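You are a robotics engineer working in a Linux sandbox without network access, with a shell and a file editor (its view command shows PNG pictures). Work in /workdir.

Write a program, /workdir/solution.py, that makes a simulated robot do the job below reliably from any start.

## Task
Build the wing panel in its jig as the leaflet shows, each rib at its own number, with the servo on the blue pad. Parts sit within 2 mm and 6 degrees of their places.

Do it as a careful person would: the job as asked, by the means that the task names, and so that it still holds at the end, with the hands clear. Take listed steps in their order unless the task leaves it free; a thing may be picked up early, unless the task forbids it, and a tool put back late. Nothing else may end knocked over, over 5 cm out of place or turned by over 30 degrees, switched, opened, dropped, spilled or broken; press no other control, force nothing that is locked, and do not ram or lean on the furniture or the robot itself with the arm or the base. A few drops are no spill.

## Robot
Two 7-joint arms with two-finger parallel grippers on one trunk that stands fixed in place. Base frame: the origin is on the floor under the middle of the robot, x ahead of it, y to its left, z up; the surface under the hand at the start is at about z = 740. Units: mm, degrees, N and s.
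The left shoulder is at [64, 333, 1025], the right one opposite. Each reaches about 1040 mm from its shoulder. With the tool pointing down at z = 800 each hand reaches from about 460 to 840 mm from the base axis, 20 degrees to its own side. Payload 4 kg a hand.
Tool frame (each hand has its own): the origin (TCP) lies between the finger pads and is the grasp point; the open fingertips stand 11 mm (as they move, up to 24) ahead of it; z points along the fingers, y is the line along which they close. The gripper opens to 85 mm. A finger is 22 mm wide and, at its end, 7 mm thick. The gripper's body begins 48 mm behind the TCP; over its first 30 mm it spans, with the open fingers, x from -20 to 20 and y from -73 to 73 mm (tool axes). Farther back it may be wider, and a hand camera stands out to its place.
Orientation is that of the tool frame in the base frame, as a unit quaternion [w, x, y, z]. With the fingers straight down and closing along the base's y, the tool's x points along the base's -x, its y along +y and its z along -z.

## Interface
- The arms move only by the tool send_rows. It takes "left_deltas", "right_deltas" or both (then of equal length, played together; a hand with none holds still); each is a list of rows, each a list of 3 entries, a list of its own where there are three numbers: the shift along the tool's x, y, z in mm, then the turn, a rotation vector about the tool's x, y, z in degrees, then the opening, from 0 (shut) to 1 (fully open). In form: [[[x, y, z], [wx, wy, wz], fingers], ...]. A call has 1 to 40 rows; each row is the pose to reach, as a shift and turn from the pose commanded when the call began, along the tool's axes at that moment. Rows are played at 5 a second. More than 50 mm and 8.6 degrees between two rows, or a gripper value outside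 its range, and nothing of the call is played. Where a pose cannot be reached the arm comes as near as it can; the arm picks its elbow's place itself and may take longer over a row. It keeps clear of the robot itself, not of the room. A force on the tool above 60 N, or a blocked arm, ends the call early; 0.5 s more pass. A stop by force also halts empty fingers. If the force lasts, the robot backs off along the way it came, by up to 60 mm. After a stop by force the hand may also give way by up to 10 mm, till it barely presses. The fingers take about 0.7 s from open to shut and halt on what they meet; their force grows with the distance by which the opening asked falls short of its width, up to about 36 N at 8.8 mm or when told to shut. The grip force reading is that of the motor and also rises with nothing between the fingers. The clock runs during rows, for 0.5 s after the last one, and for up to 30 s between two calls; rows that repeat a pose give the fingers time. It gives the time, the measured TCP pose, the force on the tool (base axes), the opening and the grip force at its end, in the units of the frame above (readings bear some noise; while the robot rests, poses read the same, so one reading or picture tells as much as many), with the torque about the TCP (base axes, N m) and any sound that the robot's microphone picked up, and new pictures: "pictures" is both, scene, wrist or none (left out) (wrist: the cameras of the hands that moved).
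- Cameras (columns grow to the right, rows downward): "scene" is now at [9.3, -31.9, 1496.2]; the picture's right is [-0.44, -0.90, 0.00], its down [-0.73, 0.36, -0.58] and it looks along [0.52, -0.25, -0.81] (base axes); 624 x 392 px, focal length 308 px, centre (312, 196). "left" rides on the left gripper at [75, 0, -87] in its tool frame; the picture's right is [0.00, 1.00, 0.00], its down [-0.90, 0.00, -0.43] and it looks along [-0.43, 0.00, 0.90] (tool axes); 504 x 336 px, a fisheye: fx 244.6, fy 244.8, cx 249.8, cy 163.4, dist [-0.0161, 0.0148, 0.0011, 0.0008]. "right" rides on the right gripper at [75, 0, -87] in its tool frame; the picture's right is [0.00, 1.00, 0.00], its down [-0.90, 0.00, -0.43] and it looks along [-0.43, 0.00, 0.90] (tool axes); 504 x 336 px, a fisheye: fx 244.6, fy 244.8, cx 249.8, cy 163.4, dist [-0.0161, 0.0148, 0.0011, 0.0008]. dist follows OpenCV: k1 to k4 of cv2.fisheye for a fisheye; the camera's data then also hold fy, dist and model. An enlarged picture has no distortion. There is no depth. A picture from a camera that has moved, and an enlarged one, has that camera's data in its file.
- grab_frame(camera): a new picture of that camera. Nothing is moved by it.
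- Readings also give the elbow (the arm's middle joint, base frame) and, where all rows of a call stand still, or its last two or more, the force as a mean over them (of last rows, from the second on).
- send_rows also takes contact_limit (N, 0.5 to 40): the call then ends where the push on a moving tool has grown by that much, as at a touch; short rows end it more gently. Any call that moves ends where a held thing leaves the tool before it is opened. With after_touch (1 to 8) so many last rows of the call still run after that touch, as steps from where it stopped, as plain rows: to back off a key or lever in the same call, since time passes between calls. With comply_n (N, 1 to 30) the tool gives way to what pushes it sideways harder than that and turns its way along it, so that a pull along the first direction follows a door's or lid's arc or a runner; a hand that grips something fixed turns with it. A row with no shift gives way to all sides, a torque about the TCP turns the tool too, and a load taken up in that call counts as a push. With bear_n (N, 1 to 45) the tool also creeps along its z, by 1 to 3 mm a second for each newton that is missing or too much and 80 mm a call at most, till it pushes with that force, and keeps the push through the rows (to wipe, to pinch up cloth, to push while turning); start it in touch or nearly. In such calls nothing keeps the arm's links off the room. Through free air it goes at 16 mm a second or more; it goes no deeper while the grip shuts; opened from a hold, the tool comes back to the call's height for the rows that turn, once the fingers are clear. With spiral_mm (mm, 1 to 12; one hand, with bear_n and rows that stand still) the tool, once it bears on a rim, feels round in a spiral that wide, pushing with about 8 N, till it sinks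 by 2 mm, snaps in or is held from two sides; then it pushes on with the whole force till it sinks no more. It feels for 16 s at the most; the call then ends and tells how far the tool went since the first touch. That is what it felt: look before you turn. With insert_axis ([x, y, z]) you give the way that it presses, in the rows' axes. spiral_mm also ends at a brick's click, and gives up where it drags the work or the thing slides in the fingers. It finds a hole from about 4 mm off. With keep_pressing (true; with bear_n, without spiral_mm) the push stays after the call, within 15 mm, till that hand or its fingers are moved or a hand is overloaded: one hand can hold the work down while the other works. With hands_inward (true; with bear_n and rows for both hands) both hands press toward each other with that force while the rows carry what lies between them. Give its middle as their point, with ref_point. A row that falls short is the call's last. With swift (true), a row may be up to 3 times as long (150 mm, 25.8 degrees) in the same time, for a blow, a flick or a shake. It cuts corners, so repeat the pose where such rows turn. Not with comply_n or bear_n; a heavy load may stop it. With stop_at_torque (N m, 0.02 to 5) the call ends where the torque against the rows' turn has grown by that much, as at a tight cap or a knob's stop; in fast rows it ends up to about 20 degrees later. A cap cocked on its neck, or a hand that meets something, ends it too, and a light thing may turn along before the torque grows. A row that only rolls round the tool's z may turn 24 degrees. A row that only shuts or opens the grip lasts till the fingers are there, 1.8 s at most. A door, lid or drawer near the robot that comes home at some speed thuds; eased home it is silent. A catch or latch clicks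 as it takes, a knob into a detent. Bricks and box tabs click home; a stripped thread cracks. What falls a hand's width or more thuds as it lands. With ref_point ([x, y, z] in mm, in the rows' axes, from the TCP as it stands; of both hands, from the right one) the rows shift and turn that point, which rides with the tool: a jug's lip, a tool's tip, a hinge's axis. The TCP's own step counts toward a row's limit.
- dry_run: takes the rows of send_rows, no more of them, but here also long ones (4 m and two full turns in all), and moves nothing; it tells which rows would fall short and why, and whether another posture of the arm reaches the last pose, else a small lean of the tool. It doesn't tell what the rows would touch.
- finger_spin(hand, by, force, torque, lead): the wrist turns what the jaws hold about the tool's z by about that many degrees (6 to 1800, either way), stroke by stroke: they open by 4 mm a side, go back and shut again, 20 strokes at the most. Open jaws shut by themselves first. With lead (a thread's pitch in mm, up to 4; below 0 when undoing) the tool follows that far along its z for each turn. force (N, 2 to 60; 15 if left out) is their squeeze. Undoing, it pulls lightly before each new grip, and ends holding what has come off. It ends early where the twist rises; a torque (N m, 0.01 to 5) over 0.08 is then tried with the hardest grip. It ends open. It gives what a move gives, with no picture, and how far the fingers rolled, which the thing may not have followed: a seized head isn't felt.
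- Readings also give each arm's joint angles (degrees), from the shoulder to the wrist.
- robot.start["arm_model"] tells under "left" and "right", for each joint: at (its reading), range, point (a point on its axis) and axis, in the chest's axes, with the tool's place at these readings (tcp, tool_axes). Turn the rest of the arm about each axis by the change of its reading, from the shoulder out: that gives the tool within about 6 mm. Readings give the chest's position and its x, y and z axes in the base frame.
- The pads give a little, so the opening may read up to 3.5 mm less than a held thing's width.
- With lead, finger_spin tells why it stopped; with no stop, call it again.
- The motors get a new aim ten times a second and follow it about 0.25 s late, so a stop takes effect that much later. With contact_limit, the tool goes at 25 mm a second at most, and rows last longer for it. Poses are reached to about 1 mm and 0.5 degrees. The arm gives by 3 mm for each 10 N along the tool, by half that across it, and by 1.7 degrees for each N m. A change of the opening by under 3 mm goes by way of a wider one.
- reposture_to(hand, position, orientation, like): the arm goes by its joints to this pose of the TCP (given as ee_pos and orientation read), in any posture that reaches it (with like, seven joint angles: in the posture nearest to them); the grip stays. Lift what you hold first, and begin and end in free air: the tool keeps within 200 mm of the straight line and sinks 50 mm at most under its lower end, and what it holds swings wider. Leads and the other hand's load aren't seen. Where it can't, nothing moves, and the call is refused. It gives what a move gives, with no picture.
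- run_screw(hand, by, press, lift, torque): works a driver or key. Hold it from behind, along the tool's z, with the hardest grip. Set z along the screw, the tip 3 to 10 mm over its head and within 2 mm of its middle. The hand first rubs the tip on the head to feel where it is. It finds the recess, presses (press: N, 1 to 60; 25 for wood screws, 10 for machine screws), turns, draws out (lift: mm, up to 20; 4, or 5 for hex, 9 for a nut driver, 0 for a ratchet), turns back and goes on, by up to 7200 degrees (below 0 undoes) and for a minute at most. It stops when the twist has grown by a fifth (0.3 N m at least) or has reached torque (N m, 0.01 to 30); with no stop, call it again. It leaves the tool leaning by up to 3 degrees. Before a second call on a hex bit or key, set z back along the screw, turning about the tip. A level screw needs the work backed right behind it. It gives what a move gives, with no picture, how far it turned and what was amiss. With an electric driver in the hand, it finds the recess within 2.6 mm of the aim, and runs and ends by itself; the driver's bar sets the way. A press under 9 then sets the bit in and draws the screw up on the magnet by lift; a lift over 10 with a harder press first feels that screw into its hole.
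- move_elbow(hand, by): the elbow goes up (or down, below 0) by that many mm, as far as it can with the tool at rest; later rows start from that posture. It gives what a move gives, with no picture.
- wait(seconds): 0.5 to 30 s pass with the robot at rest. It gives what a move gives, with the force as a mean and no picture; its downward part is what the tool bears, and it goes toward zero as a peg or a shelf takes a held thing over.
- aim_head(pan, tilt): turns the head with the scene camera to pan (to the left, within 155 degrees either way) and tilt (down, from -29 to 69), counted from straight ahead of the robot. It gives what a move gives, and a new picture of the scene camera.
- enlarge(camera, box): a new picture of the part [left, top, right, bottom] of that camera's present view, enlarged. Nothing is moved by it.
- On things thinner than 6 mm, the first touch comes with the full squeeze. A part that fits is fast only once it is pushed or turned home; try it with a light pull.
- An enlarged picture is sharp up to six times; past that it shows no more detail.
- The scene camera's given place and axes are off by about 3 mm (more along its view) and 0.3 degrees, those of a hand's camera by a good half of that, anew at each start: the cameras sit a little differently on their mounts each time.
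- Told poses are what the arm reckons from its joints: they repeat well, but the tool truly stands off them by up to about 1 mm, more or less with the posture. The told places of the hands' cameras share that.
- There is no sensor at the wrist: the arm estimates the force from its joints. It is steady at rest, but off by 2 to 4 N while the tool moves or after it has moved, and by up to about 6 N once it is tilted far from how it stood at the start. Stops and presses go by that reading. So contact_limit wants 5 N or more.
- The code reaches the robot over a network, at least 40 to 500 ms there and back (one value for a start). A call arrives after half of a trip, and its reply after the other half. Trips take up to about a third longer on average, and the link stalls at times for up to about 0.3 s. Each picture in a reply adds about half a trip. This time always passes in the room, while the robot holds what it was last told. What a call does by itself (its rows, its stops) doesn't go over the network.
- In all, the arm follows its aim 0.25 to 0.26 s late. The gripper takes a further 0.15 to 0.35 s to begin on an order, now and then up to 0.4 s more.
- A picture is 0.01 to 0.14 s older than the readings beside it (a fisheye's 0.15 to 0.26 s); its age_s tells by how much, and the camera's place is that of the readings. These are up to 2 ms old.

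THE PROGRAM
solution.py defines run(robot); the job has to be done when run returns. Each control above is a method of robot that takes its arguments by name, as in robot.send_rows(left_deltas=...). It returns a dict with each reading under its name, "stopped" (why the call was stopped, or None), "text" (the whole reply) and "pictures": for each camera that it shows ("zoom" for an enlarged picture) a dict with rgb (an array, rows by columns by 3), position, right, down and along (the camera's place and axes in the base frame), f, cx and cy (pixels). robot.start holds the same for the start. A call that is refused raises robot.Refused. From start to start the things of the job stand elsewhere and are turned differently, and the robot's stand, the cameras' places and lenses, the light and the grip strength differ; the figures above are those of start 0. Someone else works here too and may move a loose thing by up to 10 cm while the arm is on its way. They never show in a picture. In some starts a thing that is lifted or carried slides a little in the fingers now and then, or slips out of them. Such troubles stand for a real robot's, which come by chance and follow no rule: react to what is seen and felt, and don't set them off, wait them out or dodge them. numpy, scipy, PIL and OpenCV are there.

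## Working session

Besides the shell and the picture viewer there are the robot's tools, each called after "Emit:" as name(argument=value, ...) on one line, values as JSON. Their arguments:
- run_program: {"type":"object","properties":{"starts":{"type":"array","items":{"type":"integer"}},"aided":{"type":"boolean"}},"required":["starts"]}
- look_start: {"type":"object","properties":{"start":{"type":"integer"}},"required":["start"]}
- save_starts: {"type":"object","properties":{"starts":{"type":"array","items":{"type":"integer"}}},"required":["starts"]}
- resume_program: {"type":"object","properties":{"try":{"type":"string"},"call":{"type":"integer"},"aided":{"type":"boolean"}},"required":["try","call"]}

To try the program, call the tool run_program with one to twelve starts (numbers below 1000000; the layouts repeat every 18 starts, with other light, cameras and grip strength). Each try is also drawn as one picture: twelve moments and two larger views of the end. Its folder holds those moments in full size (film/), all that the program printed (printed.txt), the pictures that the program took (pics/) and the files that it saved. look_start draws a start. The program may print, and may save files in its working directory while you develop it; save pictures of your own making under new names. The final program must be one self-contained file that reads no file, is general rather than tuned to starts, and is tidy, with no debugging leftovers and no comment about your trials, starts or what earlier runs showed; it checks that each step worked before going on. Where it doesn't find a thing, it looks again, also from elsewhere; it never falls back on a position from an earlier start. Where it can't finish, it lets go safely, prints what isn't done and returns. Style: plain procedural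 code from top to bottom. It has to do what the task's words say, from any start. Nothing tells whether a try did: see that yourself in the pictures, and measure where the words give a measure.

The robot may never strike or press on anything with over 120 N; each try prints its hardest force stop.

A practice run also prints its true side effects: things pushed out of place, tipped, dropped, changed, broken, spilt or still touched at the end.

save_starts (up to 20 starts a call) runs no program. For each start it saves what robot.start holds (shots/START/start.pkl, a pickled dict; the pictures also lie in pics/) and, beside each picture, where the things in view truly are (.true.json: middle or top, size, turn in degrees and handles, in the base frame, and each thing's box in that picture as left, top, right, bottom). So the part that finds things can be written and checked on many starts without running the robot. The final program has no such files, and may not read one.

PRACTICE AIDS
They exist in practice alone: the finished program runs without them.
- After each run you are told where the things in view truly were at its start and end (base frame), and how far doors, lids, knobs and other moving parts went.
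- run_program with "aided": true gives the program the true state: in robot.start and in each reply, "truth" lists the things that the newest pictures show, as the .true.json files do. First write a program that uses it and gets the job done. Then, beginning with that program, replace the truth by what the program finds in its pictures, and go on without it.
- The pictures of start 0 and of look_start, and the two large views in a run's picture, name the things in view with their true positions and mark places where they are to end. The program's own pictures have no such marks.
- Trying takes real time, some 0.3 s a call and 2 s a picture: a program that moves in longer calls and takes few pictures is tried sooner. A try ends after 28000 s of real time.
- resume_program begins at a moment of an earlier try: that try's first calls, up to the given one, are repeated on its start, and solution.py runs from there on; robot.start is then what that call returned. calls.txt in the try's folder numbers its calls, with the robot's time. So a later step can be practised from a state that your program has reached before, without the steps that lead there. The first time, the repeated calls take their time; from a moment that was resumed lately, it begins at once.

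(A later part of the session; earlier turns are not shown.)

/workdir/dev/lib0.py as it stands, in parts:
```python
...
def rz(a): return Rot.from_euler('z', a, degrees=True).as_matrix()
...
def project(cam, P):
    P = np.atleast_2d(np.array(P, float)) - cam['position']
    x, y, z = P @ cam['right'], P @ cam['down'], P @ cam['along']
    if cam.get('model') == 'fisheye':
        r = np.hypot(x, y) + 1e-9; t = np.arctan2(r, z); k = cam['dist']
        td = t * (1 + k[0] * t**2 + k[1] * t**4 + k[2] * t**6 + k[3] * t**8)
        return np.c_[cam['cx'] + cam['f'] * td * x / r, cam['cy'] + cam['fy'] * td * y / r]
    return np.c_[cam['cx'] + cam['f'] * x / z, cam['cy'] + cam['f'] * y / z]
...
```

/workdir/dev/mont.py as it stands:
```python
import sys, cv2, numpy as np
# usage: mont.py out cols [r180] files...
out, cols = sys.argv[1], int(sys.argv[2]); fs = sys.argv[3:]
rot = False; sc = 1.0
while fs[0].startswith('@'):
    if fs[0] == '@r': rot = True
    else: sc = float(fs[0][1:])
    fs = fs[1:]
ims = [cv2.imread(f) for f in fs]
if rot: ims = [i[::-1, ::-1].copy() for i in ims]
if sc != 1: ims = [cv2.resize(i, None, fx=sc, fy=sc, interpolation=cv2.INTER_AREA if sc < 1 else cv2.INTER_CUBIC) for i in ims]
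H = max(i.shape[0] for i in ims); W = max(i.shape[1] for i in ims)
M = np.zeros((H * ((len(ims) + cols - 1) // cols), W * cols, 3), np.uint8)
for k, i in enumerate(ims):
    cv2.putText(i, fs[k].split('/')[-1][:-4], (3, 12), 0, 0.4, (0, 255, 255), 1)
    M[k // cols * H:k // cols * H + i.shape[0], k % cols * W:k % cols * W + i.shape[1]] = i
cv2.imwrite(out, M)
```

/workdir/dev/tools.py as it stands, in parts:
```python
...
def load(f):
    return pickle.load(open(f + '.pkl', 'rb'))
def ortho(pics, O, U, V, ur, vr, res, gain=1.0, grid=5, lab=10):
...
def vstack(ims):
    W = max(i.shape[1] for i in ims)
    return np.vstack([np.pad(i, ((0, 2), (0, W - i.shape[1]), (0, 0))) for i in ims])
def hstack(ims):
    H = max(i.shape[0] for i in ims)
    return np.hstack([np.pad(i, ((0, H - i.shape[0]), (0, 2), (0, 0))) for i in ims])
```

Emit:
run_program(starts=[0], aided=true)

```text
start 0: the program crashed; ended at 87 s after 53 calls; force stops 0; side effects: none; picture: runs/005_start0/film.png
truly, at the start (base frame, mm): leading edge strip middle [540.0, -512.0, 765.0], turned -180.0 degrees; dark comb spar middle [540.0, -543.0, 767.0], turned 180.0 degrees; red comb spar middle [540.0, -572.0, 765.0], turned 180.0 degrees; trailing edge strip middle [540.0, -608.0, 763.0], turned -180.0 degrees; carbon spar middle [540.0, -644.0, 763.0], turned 180.0 degrees; spruce stringer middle [540.0, -673.0, 763.0], turned 180.0 degrees; spruce stringer middle [540.0, -702.0, 763.0], turned 180.0 degrees; wing rib middle [622.0, 25.0, 767.0], turned -90.0 degrees; wing rib middle [622.0, 105.0, 767.0], turned -90.0 degrees; wing rib middle [622.0, -15.0, 767.0], turned -90.0 degrees; wing rib middle [622.0, 65.0, 767.0], turned -90.0 degrees; wing rib middle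 [438.0, 85.0, 767.0], turned -90.0 degrees; wing rib middle [438.0, 5.0, 767.0], turned -90.0 degrees; wing rib middle [438.0, 125.0, 767.0], turned -90.0 degrees; wing rib middle [438.0, -35.0, 767.0], turned -90.0 degrees; wing rib middle [438.0, 45.0, 767.0], turned -90.0 degrees
truly, at the end (base frame, mm): leading edge strip middle [540.0, -512.0, 765.0], turned -180.0 degrees; dark comb spar middle [540.0, -543.0, 767.0], turned 180.0 degrees; red comb spar middle [540.0, -572.0, 765.0], turned 180.0 degrees; trailing edge strip middle [540.0, -608.0, 763.0], turned -180.0 degrees; carbon spar middle [540.0, -644.0, 763.0], turned 180.0 degrees; spruce stringer middle [540.0, -673.0, 763.0], turned 180.0 degrees; spruce stringer middle [540.0, -702.0, 763.0], turned 180.0 degrees; wing rib middle [622.0, 25.0, 767.0], turned -90.0 degrees; wing rib middle [622.0, 105.0, 767.0], turned -90.0 degrees; wing rib middle [622.0, -15.0, 767.0], turned -90.0 degrees; wing rib middle [622.0, 65.0, 767.0], turned -90.0 degrees; wing rib middle [438.0, 85.0, 767.0], turned -90.0 degrees; wing rib middle [438.0, 5.0, 767.0], turned -90.0 degrees; wing rib middle [438.0, 125.0, 767.0], turned -90.0 degrees; wing rib middle [438.0, -35.0, 767.0], turned -90.0 degrees; wing rib middle [438.0, 45.0, 767.0], turned -90.0 degrees
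 36.1
right [ 499.3 -270.   912.6] -> [498.9, -269.9, 912.7] [0.0, 0.985, 0.002, 0.174] [-1.1, -0.1, 0.3] 85.2 None [18.2, 16.3, 10.2, 119.5, 0.3, 24.7, -9.1] t 39.4
right [ 540.  -229.3  912.6] -> [539.5, -228.8, 912.4] [0.121, 0.698, -0.696, 0.121] [0.7, 0.3, 1.0] 85.2 None [49.2, 42.4, 46.4, 85.0, -10.7, 67.2, -95.7] t 46.2
right [ 511.2 -241.2  912.6] -> [510.8, -240.4, 913.2] [0.067, 0.91, -0.377, 0.16] [1.4, 1.1, 0.6] 85.2 None [50.4, 27.0, 37.7, 107.5, 2.3, 41.0, -63.8] t 51.7
right [ 500.  -141.5  832.2] -> [499.3, -141.3, 832.3] [-0.184, 0.684, -0.681, -0.183] [-1.7, -1.2, 2.5] 85.2 None [13.0, 38.2, 13.0, 107.1, -54.8, 49.0, -50.3] t 57.9
right [ 520 -300  950] -> [519.5, -299.8, 950.5] [0.0, 1.0, 0.001, -0.002] [-0.7, 0.6, 2.3] 85.2 None [11.9, 25.7, 12.3, 92.0, -6.0, 63.2, 2.0] t 63.4
right [ 540.  -398.5  832.2] -> [539.9, -398.0, 832.5] [0.181, 0.683, 0.684, -0.184] [-1.0, 3.2, 0.8] 85.2 None [13.6, 42.0, 5.5, 96.9, 33.5, 51.9, 57.3] t 67.5
right [ 540.  -524.7  822.8] -> [539.9, -524.7, 822.9] [0.152, 0.69, 0.691, -0.152] [0.4, 2.4, 0.5] 85.2 None [-5.3, 41.3, 3.9, 97.8, 33.8, 42.5, 72.6] t 71.4
right [ 500 -250  900] -> [499.6, -249.6, 900.4] [0.001, 0.706, 0.708, 0.001] [-2.1, 1.0, 1.0] 85.2 None [-0.7, 28.7, -15.9, 98.8, 9.5, 53.6, 71.2] t 77.4
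left [ 450  300 1080] -> [450.1, 299.8, 1079.8] [0.002, -0.498, 0.867, 0.001] [0.6, 0.2, 0.6] 85.2 None [-15.8, 12.7, -25.7, 87.2, 5.7, 81.3, 109.9] t 80.1
left [500.   21.8 818.7] -> [500.3, 21.9, 818.5] [-0.325, -0.627, 0.628, -0.327] [0.7, -1.8, 1.9] 85.2 None [-22.8, 64.1, -47.8, 106.2, -38.2, 21.3, 124.0] t 83.8
right [ 500 -250  900] -> [499.3, -250.1, 900.2] [0.001, 0.706, 0.708, 0.0] [0.2, 1.4, 1.0] 85.2 None [-0.8, 28.7, -16.0, 98.9, 9.5, 53.6, 71.3] t 86.3
Traceback (most recent call last):
  File "solution.py", line 91, in run
    save(f'f{int(g*100)}', zoom('left', cam, [500, -250, 930], 70))
                           ~~~~^^^^^^^^^^^^^^^^^^^^^^^^^^^^^^^^^^^
  File "solution.py", line 50, in zoom
    r = S['robot'].enlarge(camera=h, box=box)
Refused: -25 is not a number from 0 to 336
```

```bash
cd /workdir; R=runs/005_start0; head -14 $R/printed.txt | cut -c1-170; cat > /tmp/a.py <<'E'
import sys; sys.path.insert(0,'/workdir/dev')
from tools import *
R='runs/005_start0/'
ims=[]
for k,(x,y) in enumerate(((460, -100), (525, -100), (635, -100), (560, -440), (480, -440), (520, -250))):
    ims.append(ortho([load(R+f'topz{k}')],[0,0,778],[0,-1,0],[1,0,0],(-y-20,-y+20),(x-27,x+27),12,1.2))
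cv2.imwrite('v/a.png',vstack([hstack(ims[:3]),hstack(ims[3:])]))
E
python3 /tmp/a.py; python3 dev/mont.py v/b.png 3 @r $R/ob0z?.png $R/ob1z?.png $R/all0.png
```

```text
left [ 450  350 1080] -> [450.3, 349.9, 1079.6] [0.0, 0.0, 1.0, 0.0] [1.0, 0.3, 1.6] 85.2 None [-29.1, 13.7, -33.4, 87.1, 7.5, 81.5, 175.3] t 3.6
right [ 480 -350 1000] -> [479.6, -350.1, 999.9] [-0.001, 0.708, -0.707, -0.001] [-2.1, 0.7, 1.9] 85.2 None [20.5, 18.9, 31.9, 94.9, -10.6, 69.2, -76.2] t 7.1
right [ 480 -350 1000] -> [479.7, -349.7, 1000.3] [-0.001, 1.0, 0.0, -0.001] [-1.2, 0.5, 0.8] 85.2 None [7.0, 17.7, 13.3, 94.2, -4.4, 68.7, 7.3] t 10.4
[479.7, -349.6, 1000.3] [-0.001, 1.0, 0.001, -0.001] [-0.9, 0.7, 0.5] 11.8
[479.7, -349.6, 1000.3] [-0.001, 1.0, 0.001, -0.001] [-1.1, 0.7, 0.5] 13.2
[479.7, -349.6, 1000.3] [-0.001, 1.0, 0.001, -0.001] [-0.9, 0.8, 0.2] 14.5
[479.7, -349.6, 1000.3] [-0.001, 1.0, 0.001, -0.001] [-0.8, 0.7, 0.1] 15.9
right [ 385. -100.  803.] -> [384.3, -99.9, 803.9] [-0.001, 1.0, 0.001, -0.001] [-1.3, 0.9, 0.1] 85.2 None [40.3, 32.8, 7.3, 114.7, -7.5, 32.9, -27.8] t 19.4
right [ 450. -100.  803.] -> [449.7, -99.5, 803.5] [-0.001, 1.0, 0.001, -0.001] [0.2, 0.3, 1.4] 85.2 None [35.2, 37.5, 7.1, 103.9, -7.1, 39.0, -23.9] t 22.3
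right [ 560. -100.  803.] -> [559.5, -99.6, 803.3] [-0.001, 1.0, 0.001, -0.001] [-1.1, -0.2, 1.1] 85.2 None [28.6, 46.9, 7.1, 82.7, -6.7, 50.9, -19.3] t 25.4
right [ 485. -440.  803.] -> [484.5, -439.7, 803.3] [-0.001, 1.0, 0.001, -0.001] [1.2, 0.7, 0.6] 85.2 None [-12.1, 36.3, 3.7, 106.7, -3.7, 37.3, 18.2] t 29.8
right [ 405. -440.  803.] -> [404.7, -439.7, 803.4] [-0.001, 1.0, 0.001, -0.001] [1.2, -0.3, 1.8] 85.2 None [-15.6, 30.1, 3.1, 121.2, -3.3, 28.9, 21.3] t 32.6
right [ 445. -250.  803.] -> [444.4, -249.6, 803.6] [-0.001, 1.0, 0.001, -0.001] [-1.2, 0.4, 2.1] 85.2 None [15.3, 32.5, 5.2, 115.5, -5.4, 32.3, -6.2] t 36.1
right [ 499.3 -270.   912.6] -> [498.9, -269.9, 912.7] [0.0, 0.985, 0.002, 0.174] [-1.1, -0.1, 0.3] 85.2 None [18.2, 16.3, 10.2, 119.5, 0.3, 24.7, -9.1] t 39.4
```

View /workdir/v/a.png

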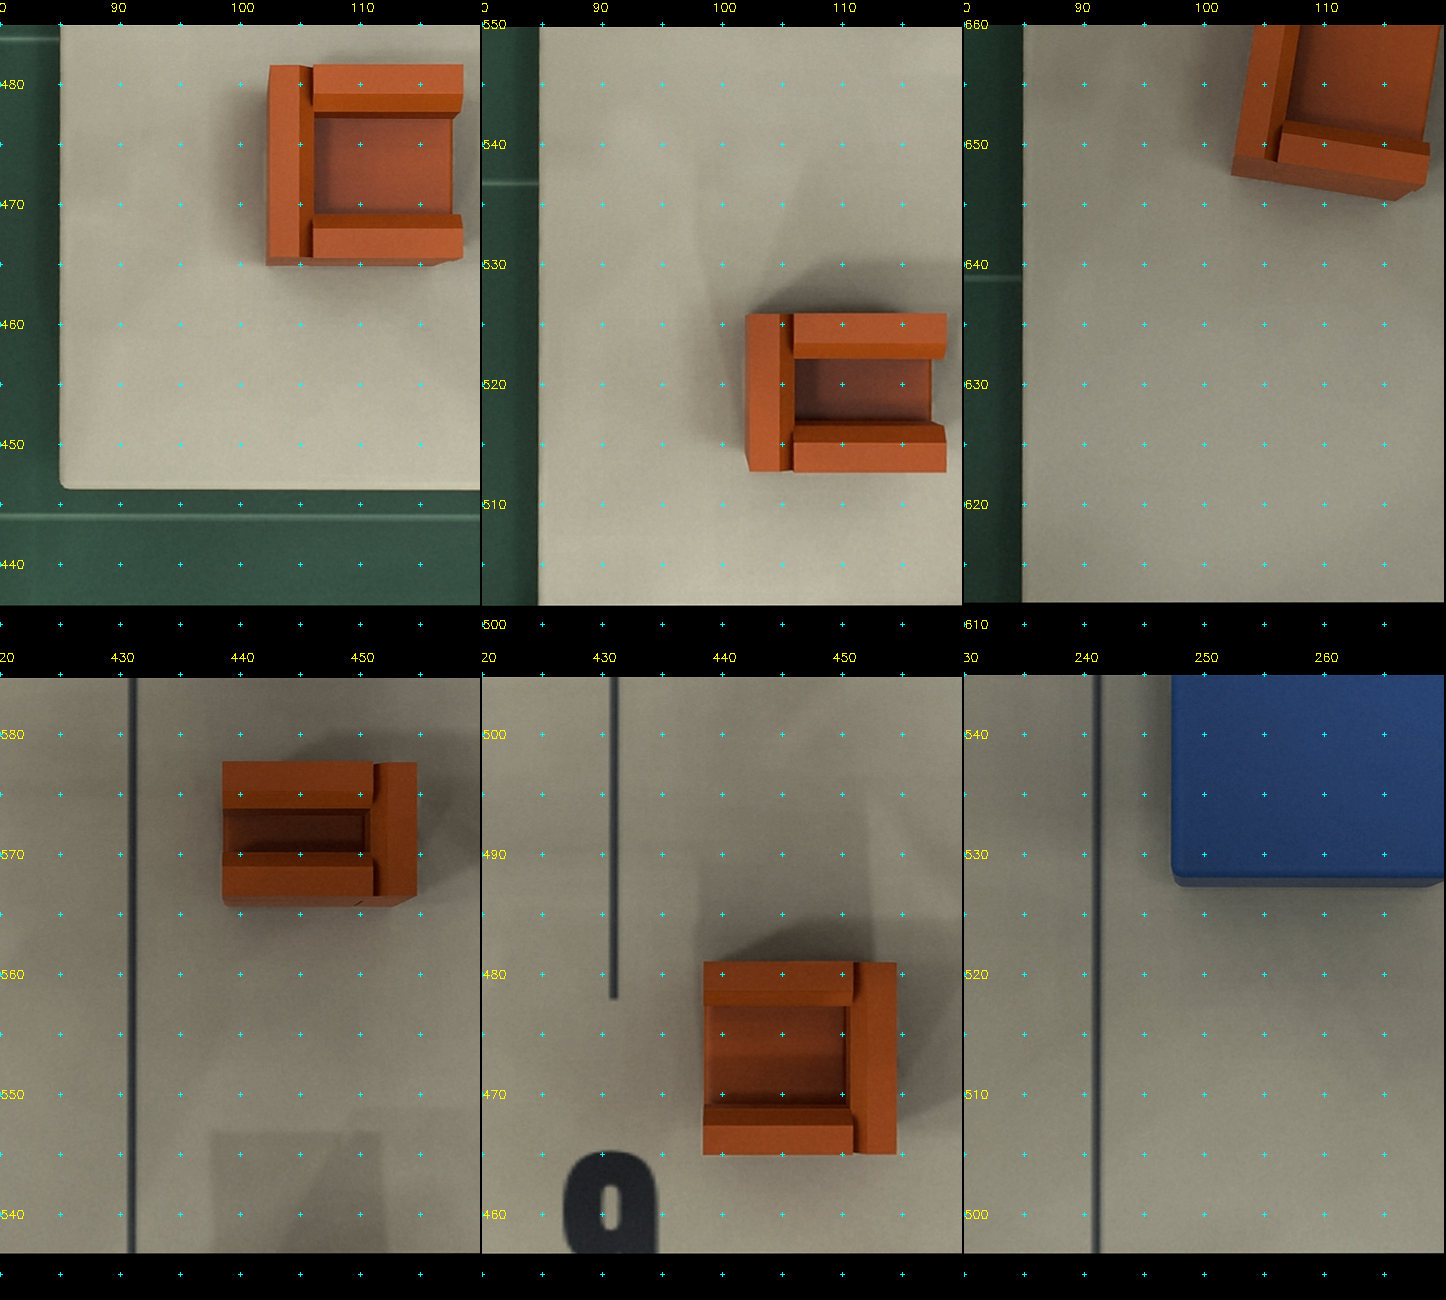

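View /workdir/v/b.png

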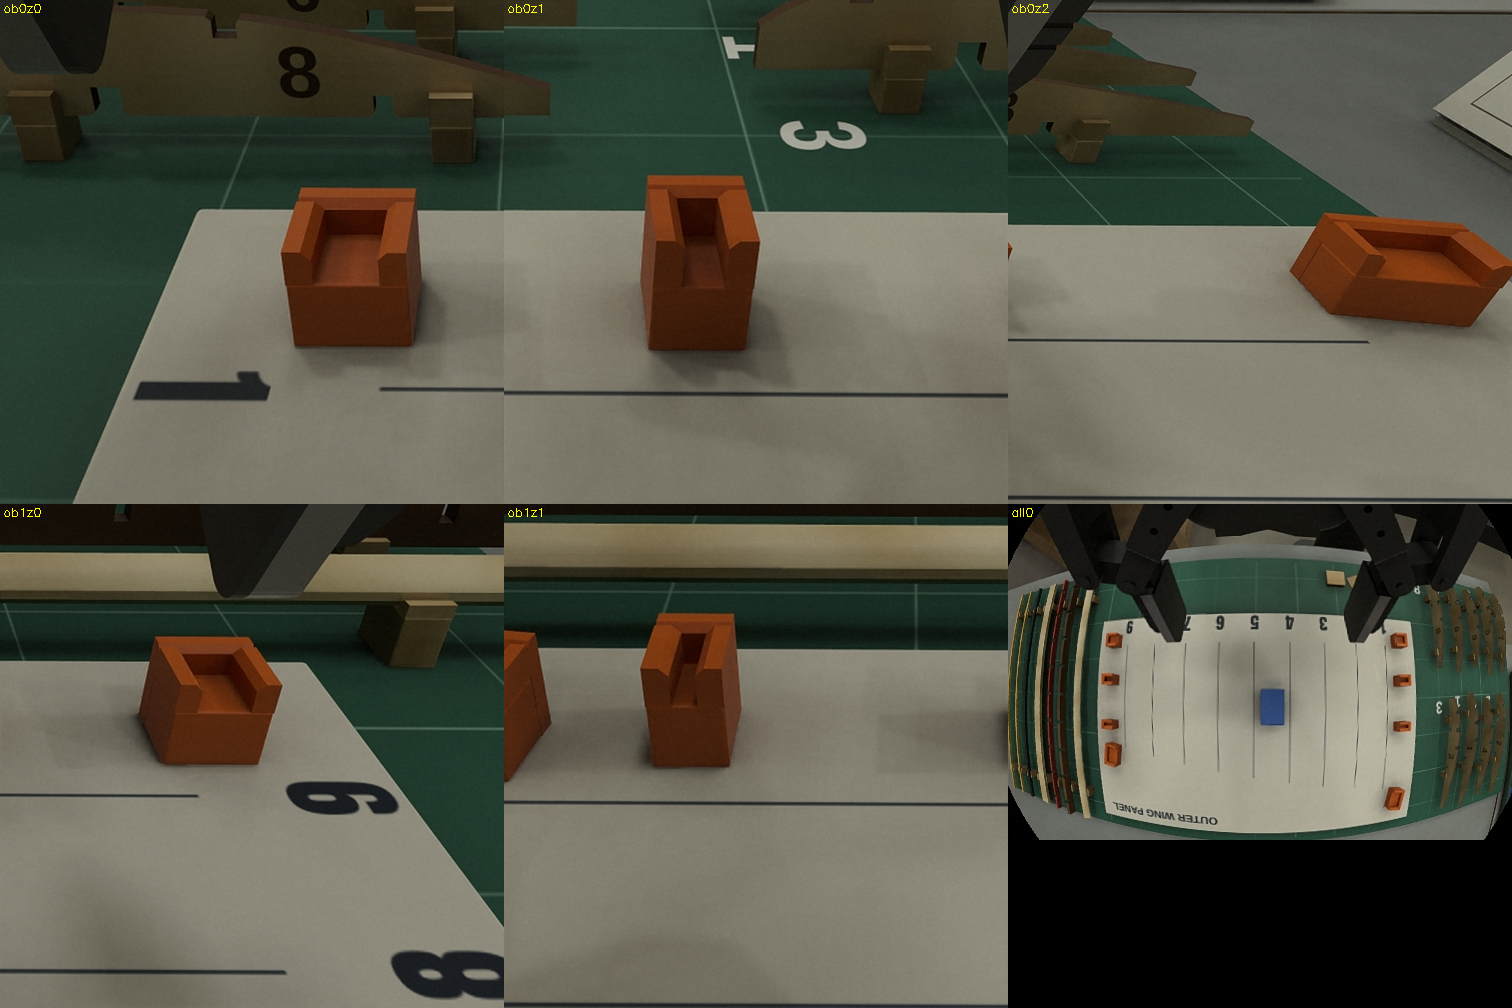

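```bash
cd /workdir; cat > /tmp/a.py <<'E'
import sys; sys.path.insert(0,'/workdir/dev')
from tools import *
R='runs/005_start0/'
a=ortho([load(R+f'all0z{j}') for j in range(4)],[0,0,761],[0,-1,0],[1,0,0],(60,500),(420,730),3.4,1.2,10,20)
cv2.imwrite('v/a.png',a)
b=ortho([load(R+f'ob2z{j}') for j in range(5)],[0,-540.5,0],[1,0,0],[0,0,1],(360,540),(745,785),9,2.2)
c=ortho([load(R+f'ob2z{j}') for j in range(5)],[0,-540.5,0],[1,0,0],[0,0,1],(540,720),(745,785),9,2.2)
d=ortho([load(R+f'ob2z{j}') for j in range(5)],[0,-570.5,0],[1,0,0],[0,0,1],(360,540),(755,775),9,2.2)
cv2.imwrite('v/b.png',vstack([b,c,d]))
E
python3 /tmp/a.py
```

```text
(no output)
```

View /workdir/v/a.png

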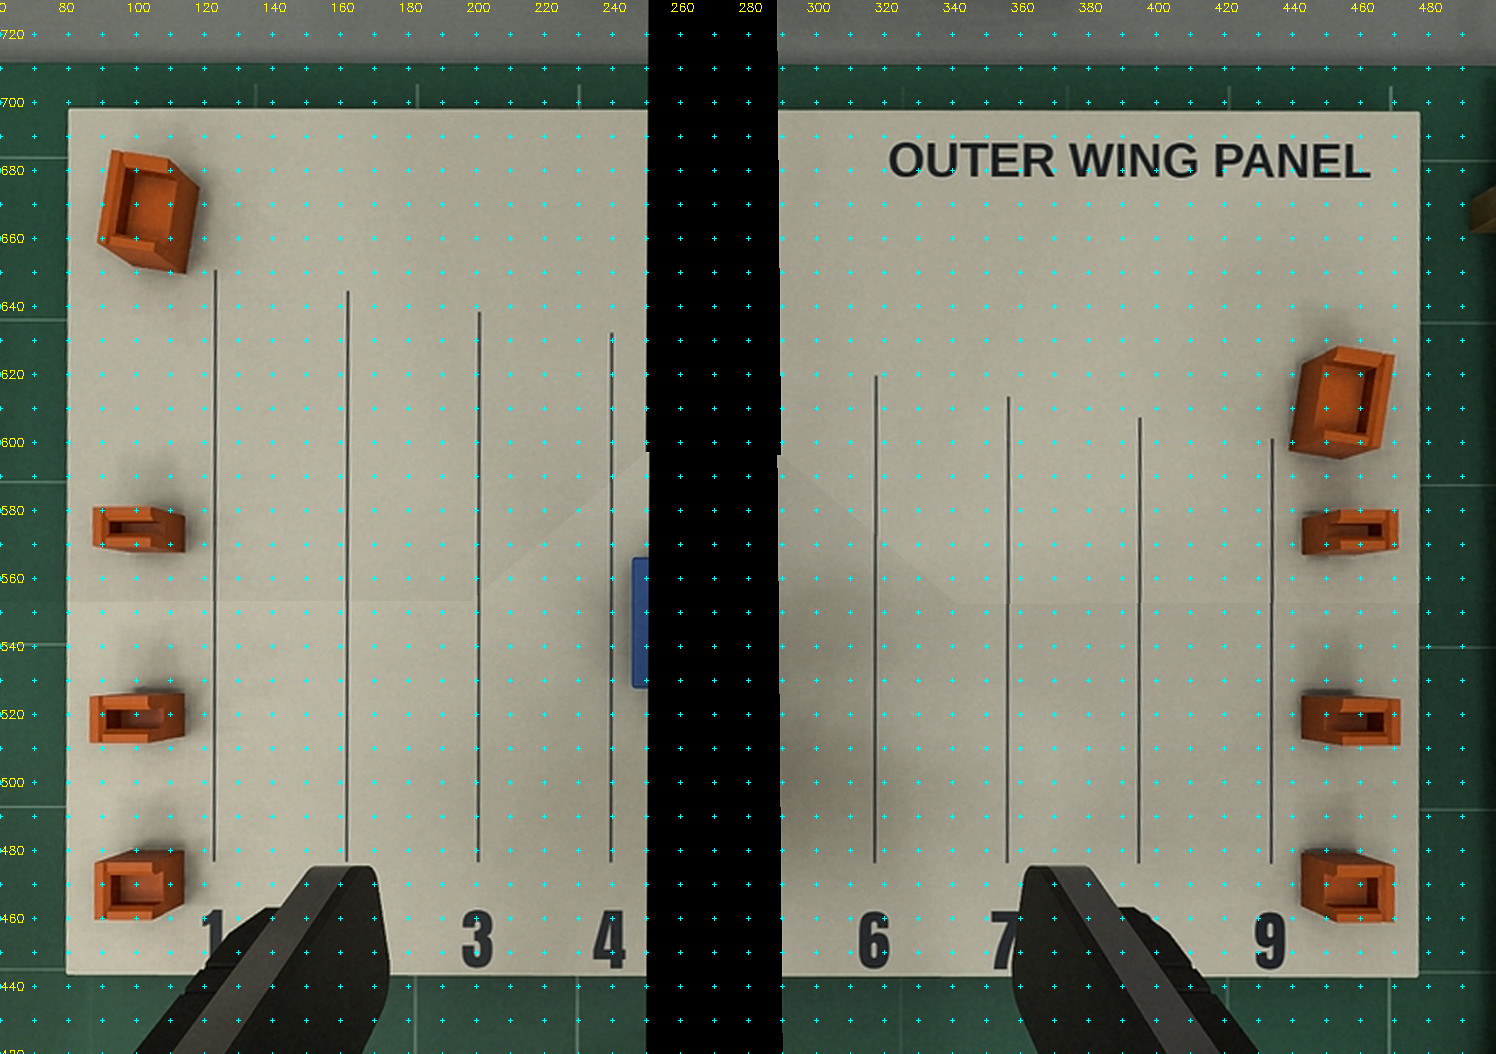

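View /workdir/v/b.png

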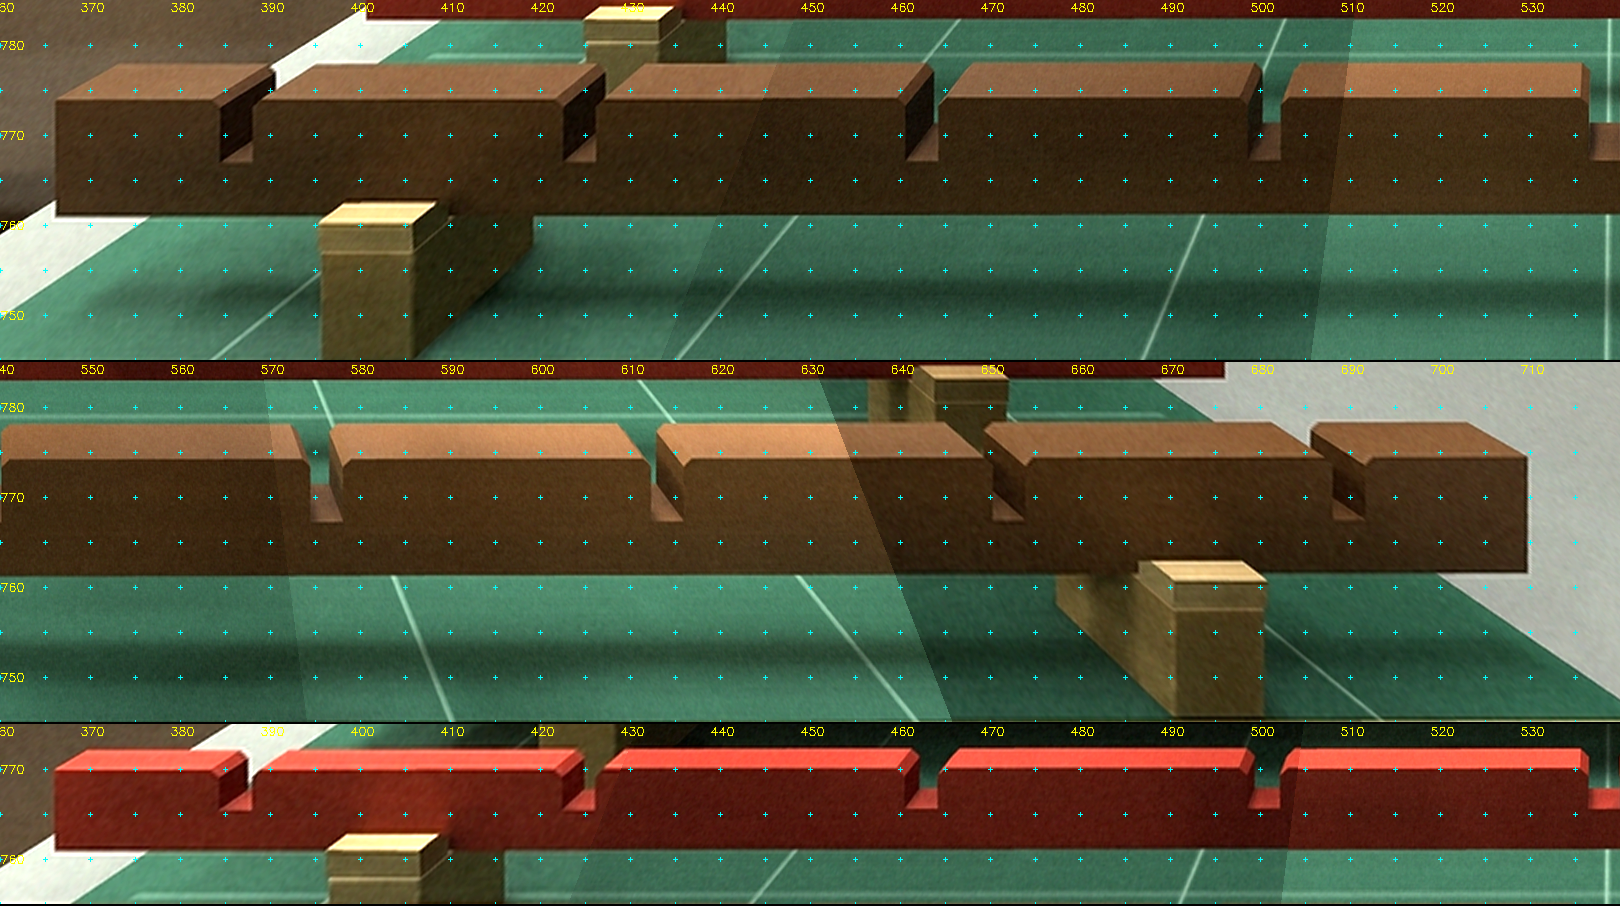

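```bash
cd /workdir; cat > dev/ba.py <<'E'
import sys; sys.path.insert(0,'/workdir/dev')
from tools import *
from scipy.optimize import least_squares
from scipy.spatial.transform import Rotation as Rot
from scipy.ndimage import map_coordinates, gaussian_filter1d
import glob, os
R='runs/005_start0/'
groups=[[R+f'topz{k}'] for k in range(6)]+[[R+f'all{k}z{j}' for j in range(4)] for k in range(3)]+[[R+f'ob0z{j}' for j in range(3)],[R+f'ob1z{j}' for j in range(2)]]
groups+=[[f'runs/003_start0/jig{i}' for i in range(7)],['runs/004_start0/b3'],['runs/004_start0/c0']]
fish=[R+f'top{k}' for k in range(6)]+[R+f'all{k}' for k in range(3)]+[R+'ob0',R+'ob1','runs/003_start0/jig','runs/004_start0/b','runs/004_start0/c']
USEF=len(sys.argv)>1
views=[]
for g,fs in enumerate(groups):
    for f in fs+([fish[g]] if USEF else []):
        p=load(f); p['g']=g; p['name']=f; p['img']=p['rgb'].astype(np.float32); views.append(p)
names=['x0','y0','z0','yaw','xf','xr','yl','yr','ls','le','fu','fv']
x=np.r_[520,-280,767,0,-74,174,194,-194,-42,128,0,0, np.zeros(6), np.zeros(6*len(groups))]
def cam(v,x):
    A=np.c_[v['right'],v['down'],v['along']]
    m=x[12:18]; k=x[18+6*v['g']:24+6*v['g']]
    A2=Rot.from_rotvec(np.radians(k[3:])).as_matrix()@A@Rot.from_rotvec(np.radians(m[3:])).as_matrix()
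    c=dict(v); c['position']=v['position']+A@m[:3]+k[:3]; c['right'],c['down'],c['along']=A2.T
    if v.get('model')=='fisheye': c['cx']=v['cx']+x[10]; c['cy']=v['cy']+x[11]
    return c
def model(x):
    xf,xr,yl,yr,ls,le=x[4:10]; P=[];N=[];T=[];K=[]
    for k in range(9):
        for u in np.arange(-38,124-6*k,4.0):
            P.append([u,152-38*k,0]);N.append([0,1,0]);T.append([1,0,0]);K.append(0)
        P.append([ls,152-38*k,0]);N.append([1,0,0]);T.append([0,.3,0]);K.append(2)
        P.append([le-6*k,152-38*k,0]);N.append([-1,0,0]);T.append([0,.3,0]);K.append(2)
    for u in np.arange(-190,191,4.0):
        P+=[[xf,u,0],[xr,u,0]];N+=[[-1,0,0],[1,0,0]];T+=[[0,1,0]]*2;K+=[1,1]
    for u in np.arange(-70,171,4.0):
        P+=[[u,yl,0],[u,yr,0]];N+=[[0,1,0],[0,-1,0]];T+=[[1,0,0]]*2;K+=[1,1]
    Rz=Rot.from_euler('z',x[3],degrees=True).as_matrix()
    return np.array(P)@Rz.T+x[:3],np.array(N)@Rz.T,np.array(T)@Rz.T,np.array(K)
def measure(v,x,reach):
    c=cam(v,x);P,N,T,K=model(x);H,W=v['rgb'].shape[:2]
    uv=project(c,P); ok=(uv[:,0]>8)&(uv[:,0]<W-8)&(uv[:,1]>8)&(uv[:,1]<H-8)&((P-c['position'])@c['along']>20)
    out=[]
    for i in np.nonzero(ok)[0]:
        t=project(c,P[i]+T[i])[0]-uv[i]; nn=project(c,P[i]+N[i])[0]-uv[i]
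        n=np.array([-t[1],t[0]])/np.linalg.norm(t); sc=n@nn
        if sc<0: n,sc=-n,-sc
        r=int(max(5,reach*sc)); s=np.arange(-r,r+.1,.5)
        q=uv[i]+s[:,None,None]*n+np.linspace(-.8,.8,5)[None,:,None]*t
        if q.min()<1 or q[...,0].max()>W-1 or q[...,1].max()>H-1: continue
        col=np.stack([map_coordinates(v['img'][...,ch],[q[...,1]-.5,q[...,0]-.5],order=1).mean(1) for ch in range(3)],1)
        L=col[:,2]
        if K[i]==0:
            g=-gaussian_filter1d(L,max(1.5,.5*sc),mode='nearest'); j=g.argmax()
            if min(L[0],L[-1])<75 or min(L[0],L[-1])+g[j]<12 or abs(L[0]-L[-1])>15: continue
        else:
            g=-gaussian_filter1d(L,2,order=1,mode='nearest'); j=g.argmax()
            if L[0]<75 or g[j]<2 or L[-1]>L[0]*.75 or col[0,0]>1.35*col[0,2]: continue
            if K[i]==1 and (col[-1].max()<35 or col[-1,0]>2.6*col[-1,2]): continue
        if j<2 or j>len(s)-3: continue
        d=s[j]+.5*.5*(g[j-1]-g[j+1])/(g[j-1]-2*g[j]+g[j+1])
        out.append((i,*(uv[i]+d*n),*n))
    return np.array(out).reshape(-1,5)
for reach in (4,2.5,1.5,1.2):
    M=[measure(v,x,reach) for v in views]
    def res(x,split=False):
        P=model(x)[0]; r=[]
        for v,m in zip(views,M):
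            r.append(((project(cam(v,x),P[m[:,0].astype(int)])-m[:,1:3])*m[:,3:5]).sum(1) if len(m) else np.zeros(0))
        if split: return r
        k=x[18:].reshape(-1,6)
        return np.r_[np.concatenate(r),x[10:12]*.01,x[12:15]/4,x[15:18]/.4,(k[:,:3]/.8).ravel(),(k[:,3:]/.12).ravel()]
    x=least_squares(res,x,loss='soft_l1',f_scale=.4,x_scale='jac',max_nfev=15).x
    r=np.concatenate(res(x,True)); print(len(r),np.median(abs(r)),dict(zip(names,np.round(x[:12],2).tolist())),np.round(x[12:18],2))
print(np.round(x[18:].reshape(-1,6),2))
print([(v['name'][-7:],len(r),round(float(np.median(abs(r))),2)) for v,r in zip(views,res(x,True)) if len(r)])
pickle.dump((x,[cam(v,x) for v in views]),open('dev/ba.pkl','wb'))
E
time python3 dev/ba.py; python3 dev/ba.py f | head -4
```

```text
2735 0.3963178770656077 {'x0': 520.01, 'y0': -279.97, 'z0': 767.02, 'yaw': -0.0, 'xf': -74.03, 'xr': 174.14, 'yl': 194.22, 'yr': -194.05, 'ls': -39.01, 'le': 129.11, 'fu': -0.0, 'fv': -0.0} [ 0.26 -0.02  0.    0.    0.04  0.  ]
2853 0.29904646747379293 {'x0': 520.01, 'y0': -279.96, 'z0': 767.03, 'yaw': -0.01, 'xf': -74.05, 'xr': 174.27, 'yl': 194.24, 'yr': -194.11, 'ls': -41.04, 'le': 128.66, 'fu': -0.0, 'fv': 0.0} [ 0.27 -0.03 -0.    0.01  0.04 -0.01]
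2915 0.1338311103170906 {'x0': 519.98, 'y0': -279.94, 'z0': 767.01, 'yaw': -0.03, 'xf': -74.16, 'xr': 174.78, 'yl': 194.3, 'yr': -194.37, 'ls': -41.59, 'le': 128.57, 'fu': 0.0, 'fv': -0.0} [ 0.29 -0.04 -0.05  0.01  0.04 -0.06]
2917 0.08209451746349528 {'x0': 519.52, 'y0': -279.48, 'z0': 767.47, 'yaw': -0.05, 'xf': -74.68, 'xr': 174.51, 'yl': 194.48, 'yr': -194.43, 'ls': -42.04, 'le': 128.21, 'fu': -0.0, 'fv': -0.0} [ 2.03  0.11 -0.58  0.02  0.07 -0.06]
[[-0.16  0.65  0.03  0.01  0.01 -0.01]
 [ 0.    0.04 -0.73  0.2  -0.01 -0.03]
 [-0.04  0.44 -0.56  0.04  0.   -0.01]
 [ 0.    0.75  0.01  0.01  0.   -0.  ]
 [ 0.    0.75  0.01  0.01  0.   -0.  ]
 [ 0.    0.86 -0.03  0.   -0.   -0.01]
 [-0.38  0.89  0.11  0.04  0.01  0.01]
 [ 0.01  0.26 -0.04  0.03 -0.05  0.  ]
 [ 0.09  0.87  0.1   0.03 -0.03  0.01]
 [ 0.24 -0.43  0.59 -0.   -0.03 -0.03]
 [-1.29  0.17 -0.2  -0.03 -0.01  0.02]
 [-0.12 -0.3   0.21 -0.01 -0.   -0.01]
 [ 0.2  -0.18  0.19  0.   -0.01 -0.01]
 [ 0.    0.46 -0.05 -0.01 -0.02  0.01]]
[('0/topz0', 21, 0.02), ('0/topz1', 24, 0.03), ('0/topz2', 12, 0.03), ('0/topz3', 13, 0.02), ('0/topz4', 6, 0.03), ('0/topz5', 20, 0.03), ('/all0z0', 167, 0.09), ('/all0z1', 211, 0.06), ('/all0z2', 177, 0.09), ('/all0z3', 191, 0.09), ('/all1z0', 158, 0.07), ('/all1z1', 180, 0.1), ('/all1z2', 194, 0.06), ('/all1z3', 209, 0.05), ('/all2z0', 157, 0.07), ('/all2z1', 191, 0.05), ('/all2z2', 198, 0.08), ('/all2z3', 186, 0.1), ('0/ob0z0', 25, 0.08), ('0/ob0z1', 29, 0.06), ('0/ob0z2', 34, 0.04), ('0/ob1z0', 35, 0.09), ('0/ob1z1', 25, 0.1), ('t0/jig0', 61, 0.16), ('t0/jig1', 82, 0.14), ('t0/jig2', 50, 0.13), ('t0/jig3', 74, 0.09), ('t0/jig4', 70, 0.15), ('t0/jig5', 45, 0.22), ('t0/jig6', 29, 0.16), ('art0/b3', 26, 0.03), ('art0/c0', 17, 0.06)]
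6184 0.14556235948186486 {'x0': 520.01, 'y0': -279.9, 'z0': 767.01, 'yaw': -0.02, 'xf': -74.18, 'xr': 174.74, 'yl': 194.36, 'yr': -194.38, 'ls': -39.54, 'le': 128.46, 'fu': 0.05, 'fv': -0.06} [ 0.41 -0.05 -0.07  0.01  0.04 -0.04]
6357 0.12130842163632108 {'x0': 520.02, 'y0': -279.9, 'z0': 766.99, 'yaw': -0.0, 'xf': -74.22, 'xr': 174.9, 'yl': 194.44, 'yr': -194.47, 'ls': -41.62, 'le': 128.6, 'fu': 0.02, 'fv': -0.11} [ 0.46 -0.06 -0.13  0.01  0.03 -0.06]
6415 0.1046398541845783 {'x0': 509.33, 'y0': -279.66, 'z0': 767.63, 'yaw': 0.01, 'xf': -63.98, 'xr': 185.21, 'yl': 194.5, 'yr': -194.47, 'ls': -31.39, 'le': 138.87, 'fu': 0.01, 'fv': -0.15} [ 1.64  0.18 -0.65  0.02  0.02 -0.12]
6316 0.10449779684768533 {'x0': 499.33, 'y0': -279.67, 'z0': 767.6, 'yaw': 0.01, 'xf': -53.99, 'xr': 195.19, 'yl': 194.5, 'yr': -194.46, 'ls': -21.4, 'le': 148.86, 'fu': 0.0, 'fv': -0.16} [ 1.66  0.16 -0.62  0.02  0.02 -0.12]
real	0m8.702s
user	0m12.024s
sys	0m0.395s
```

```bash
cd /workdir; sed -i 's/xf,xr,yl,yr,ls,le=x\[4:10\]/xf,xr,yl,yr,ls,le=x[4:10]; ls=-42/; s/max_nfev=15/max_nfev=60/' dev/ba.py; python3 dev/ba.py | sed -n 4p; cat > /tmp/a.py <<'E'
import sys; sys.path.insert(0,'/workdir/dev')
from tools import *
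x,V=pickle.load(open('dev/ba.pkl','rb')); V={v['name'].split('/')[-1]:v for v in V}
from lib0 import rz
Q=rz(x[3]); O=x[:3]
def o(ns,off,U,W,ur,vr,res=14,g=1.4): return ortho([V[n] for n in ns],O+Q@np.array(off,float),Q@np.array(U,float),Q@np.array(W,float),ur,vr,res,g,2,4)
a=hstack([o(['ob0z0'],[0,161,0],[1,0,0],[0,0,1],(-58,-34),(-2,24)),o(['ob0z1'],[0,161,0],[1,0,0],[0,0,1],(-11,11),(-2,24)),o(['ob1z1'],[0,-161,0],[1,0,0],[0,0,1],(42,62),(-2,24)),o(['c0'],[0,8,0],[1,0,0],[0,0,1],(4,48),(-2,24))])
b=hstack([o(['topz0'],[0,0,17],[1,0,0],[0,1,0],(-58,-34),(156,182)),o(['topz1'],[0,0,17],[1,0,0],[0,1,0],(-11,11),(156,182)),o(['topz3'],[0,0,17],[1,0,0],[0,1,0],(42,62),(-182,-156)),o(['topz5'],[0,0,12],[1,0,0],[0,1,0],(4,48),(6,32))])
c=hstack([o(['topz2'],[0,0,17],[1,0,0],[0,1,0],(120,160),(154,182)),o(['topz3'],[0,0,17],[1,0,0],[0,1,0],(68,108),(-184,-154)),o(['ob0z2'],[0,160,0],[1,0,0],[0,0,1],(122,156),(-2,24))])
cv2.imwrite('v/a.png',vstack([a,b,c]))
E
python3 /tmp/a.py
```

```text
295 0.019983216373896884 {'x0': 81.87, 'y0': -407.2, 'z0': 766.47, 'yaw': -0.18, 'xf': 362.8, 'xr': 612.64, 'yl': 194.48, 'yr': -194.44, 'ls': -24.01, 'le': 564.92, 'fu': 0.0, 'fv': 0.0} [ 1.39 -0.18 -0.37 -0.    0.02  0.06]
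```

View /workdir/v/a.png

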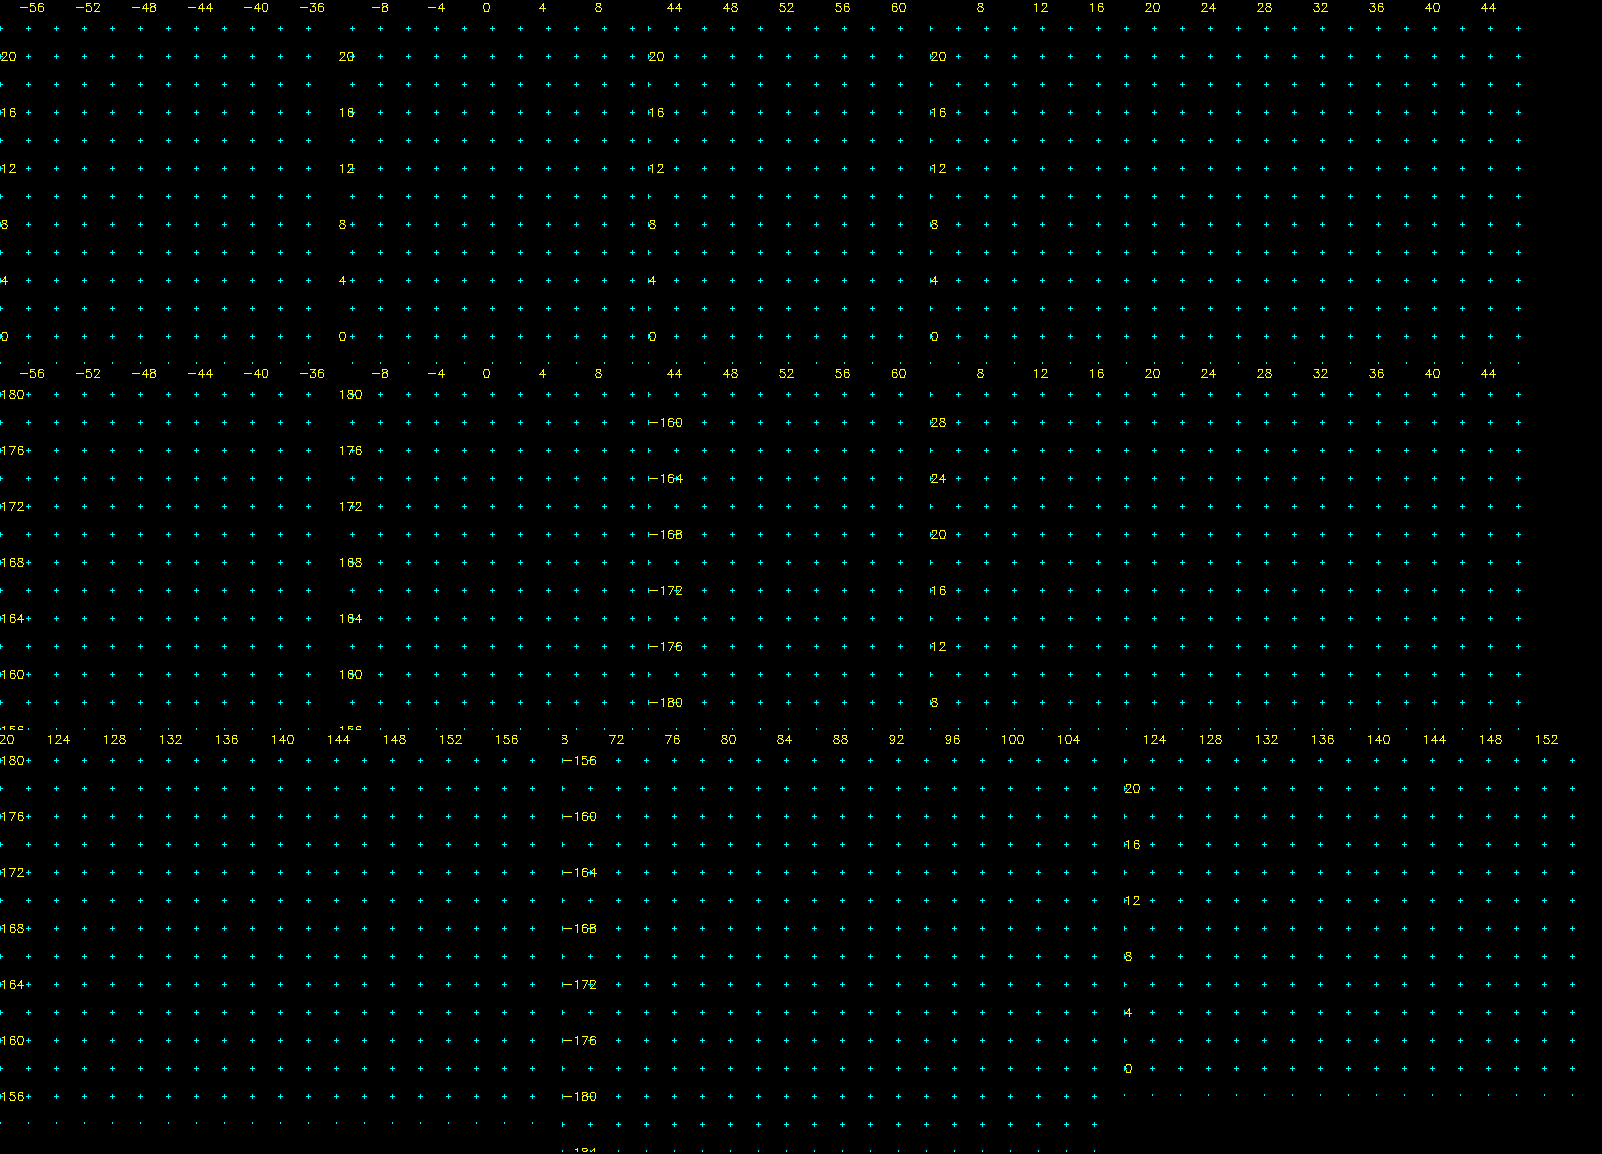

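```bash
cd /workdir; sed -i 's/; ls=-42/; xf=-74.5/; s/return np.r_\[np.concatenate(r),x\[10:12\]\*.01,/return np.r_[np.concatenate(r),(x[:10]-x00[:10])*.05,x[10:12]*.01,/; s/^def cam(v,x):/x00=x.copy()\ndef cam(v,x):/' dev/ba.py; python3 dev/ba.py | sed -n 1,4p; python3 /tmp/a.py
```

```text
2739 0.07709271691752248 {'x0': 519.68, 'y0': -279.57, 'z0': 767.63, 'yaw': -0.02, 'xf': -74.0, 'xr': 174.69, 'yl': 194.49, 'yr': -194.44, 'ls': -38.3, 'le': 128.36, 'fu': -0.0, 'fv': -0.0} [ 1.46  0.29 -0.71  0.03  0.04 -0.09]
2847 0.07484900231117642 {'x0': 519.65, 'y0': -279.58, 'z0': 767.66, 'yaw': -0.01, 'xf': -74.0, 'xr': 174.69, 'yl': 194.48, 'yr': -194.44, 'ls': -42.0, 'le': 128.38, 'fu': 0.0, 'fv': -0.0} [ 1.48  0.27 -0.73  0.03  0.04 -0.09]
2906 0.07715726785346483 {'x0': 519.65, 'y0': -279.58, 'z0': 767.67, 'yaw': -0.01, 'xf': -74.0, 'xr': 174.69, 'yl': 194.48, 'yr': -194.44, 'ls': -41.85, 'le': 128.39, 'fu': -0.0, 'fv': -0.0} [ 1.47  0.28 -0.74  0.03  0.04 -0.1 ]
2916 0.07725423527201587 {'x0': 519.67, 'y0': -279.6, 'z0': 767.67, 'yaw': -0.02, 'xf': -74.0, 'xr': 174.69, 'yl': 194.48, 'yr': -194.43, 'ls': -41.84, 'le': 128.39, 'fu': -0.0, 'fv': 0.0} [ 1.49  0.27 -0.75  0.03  0.04 -0.09]
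```

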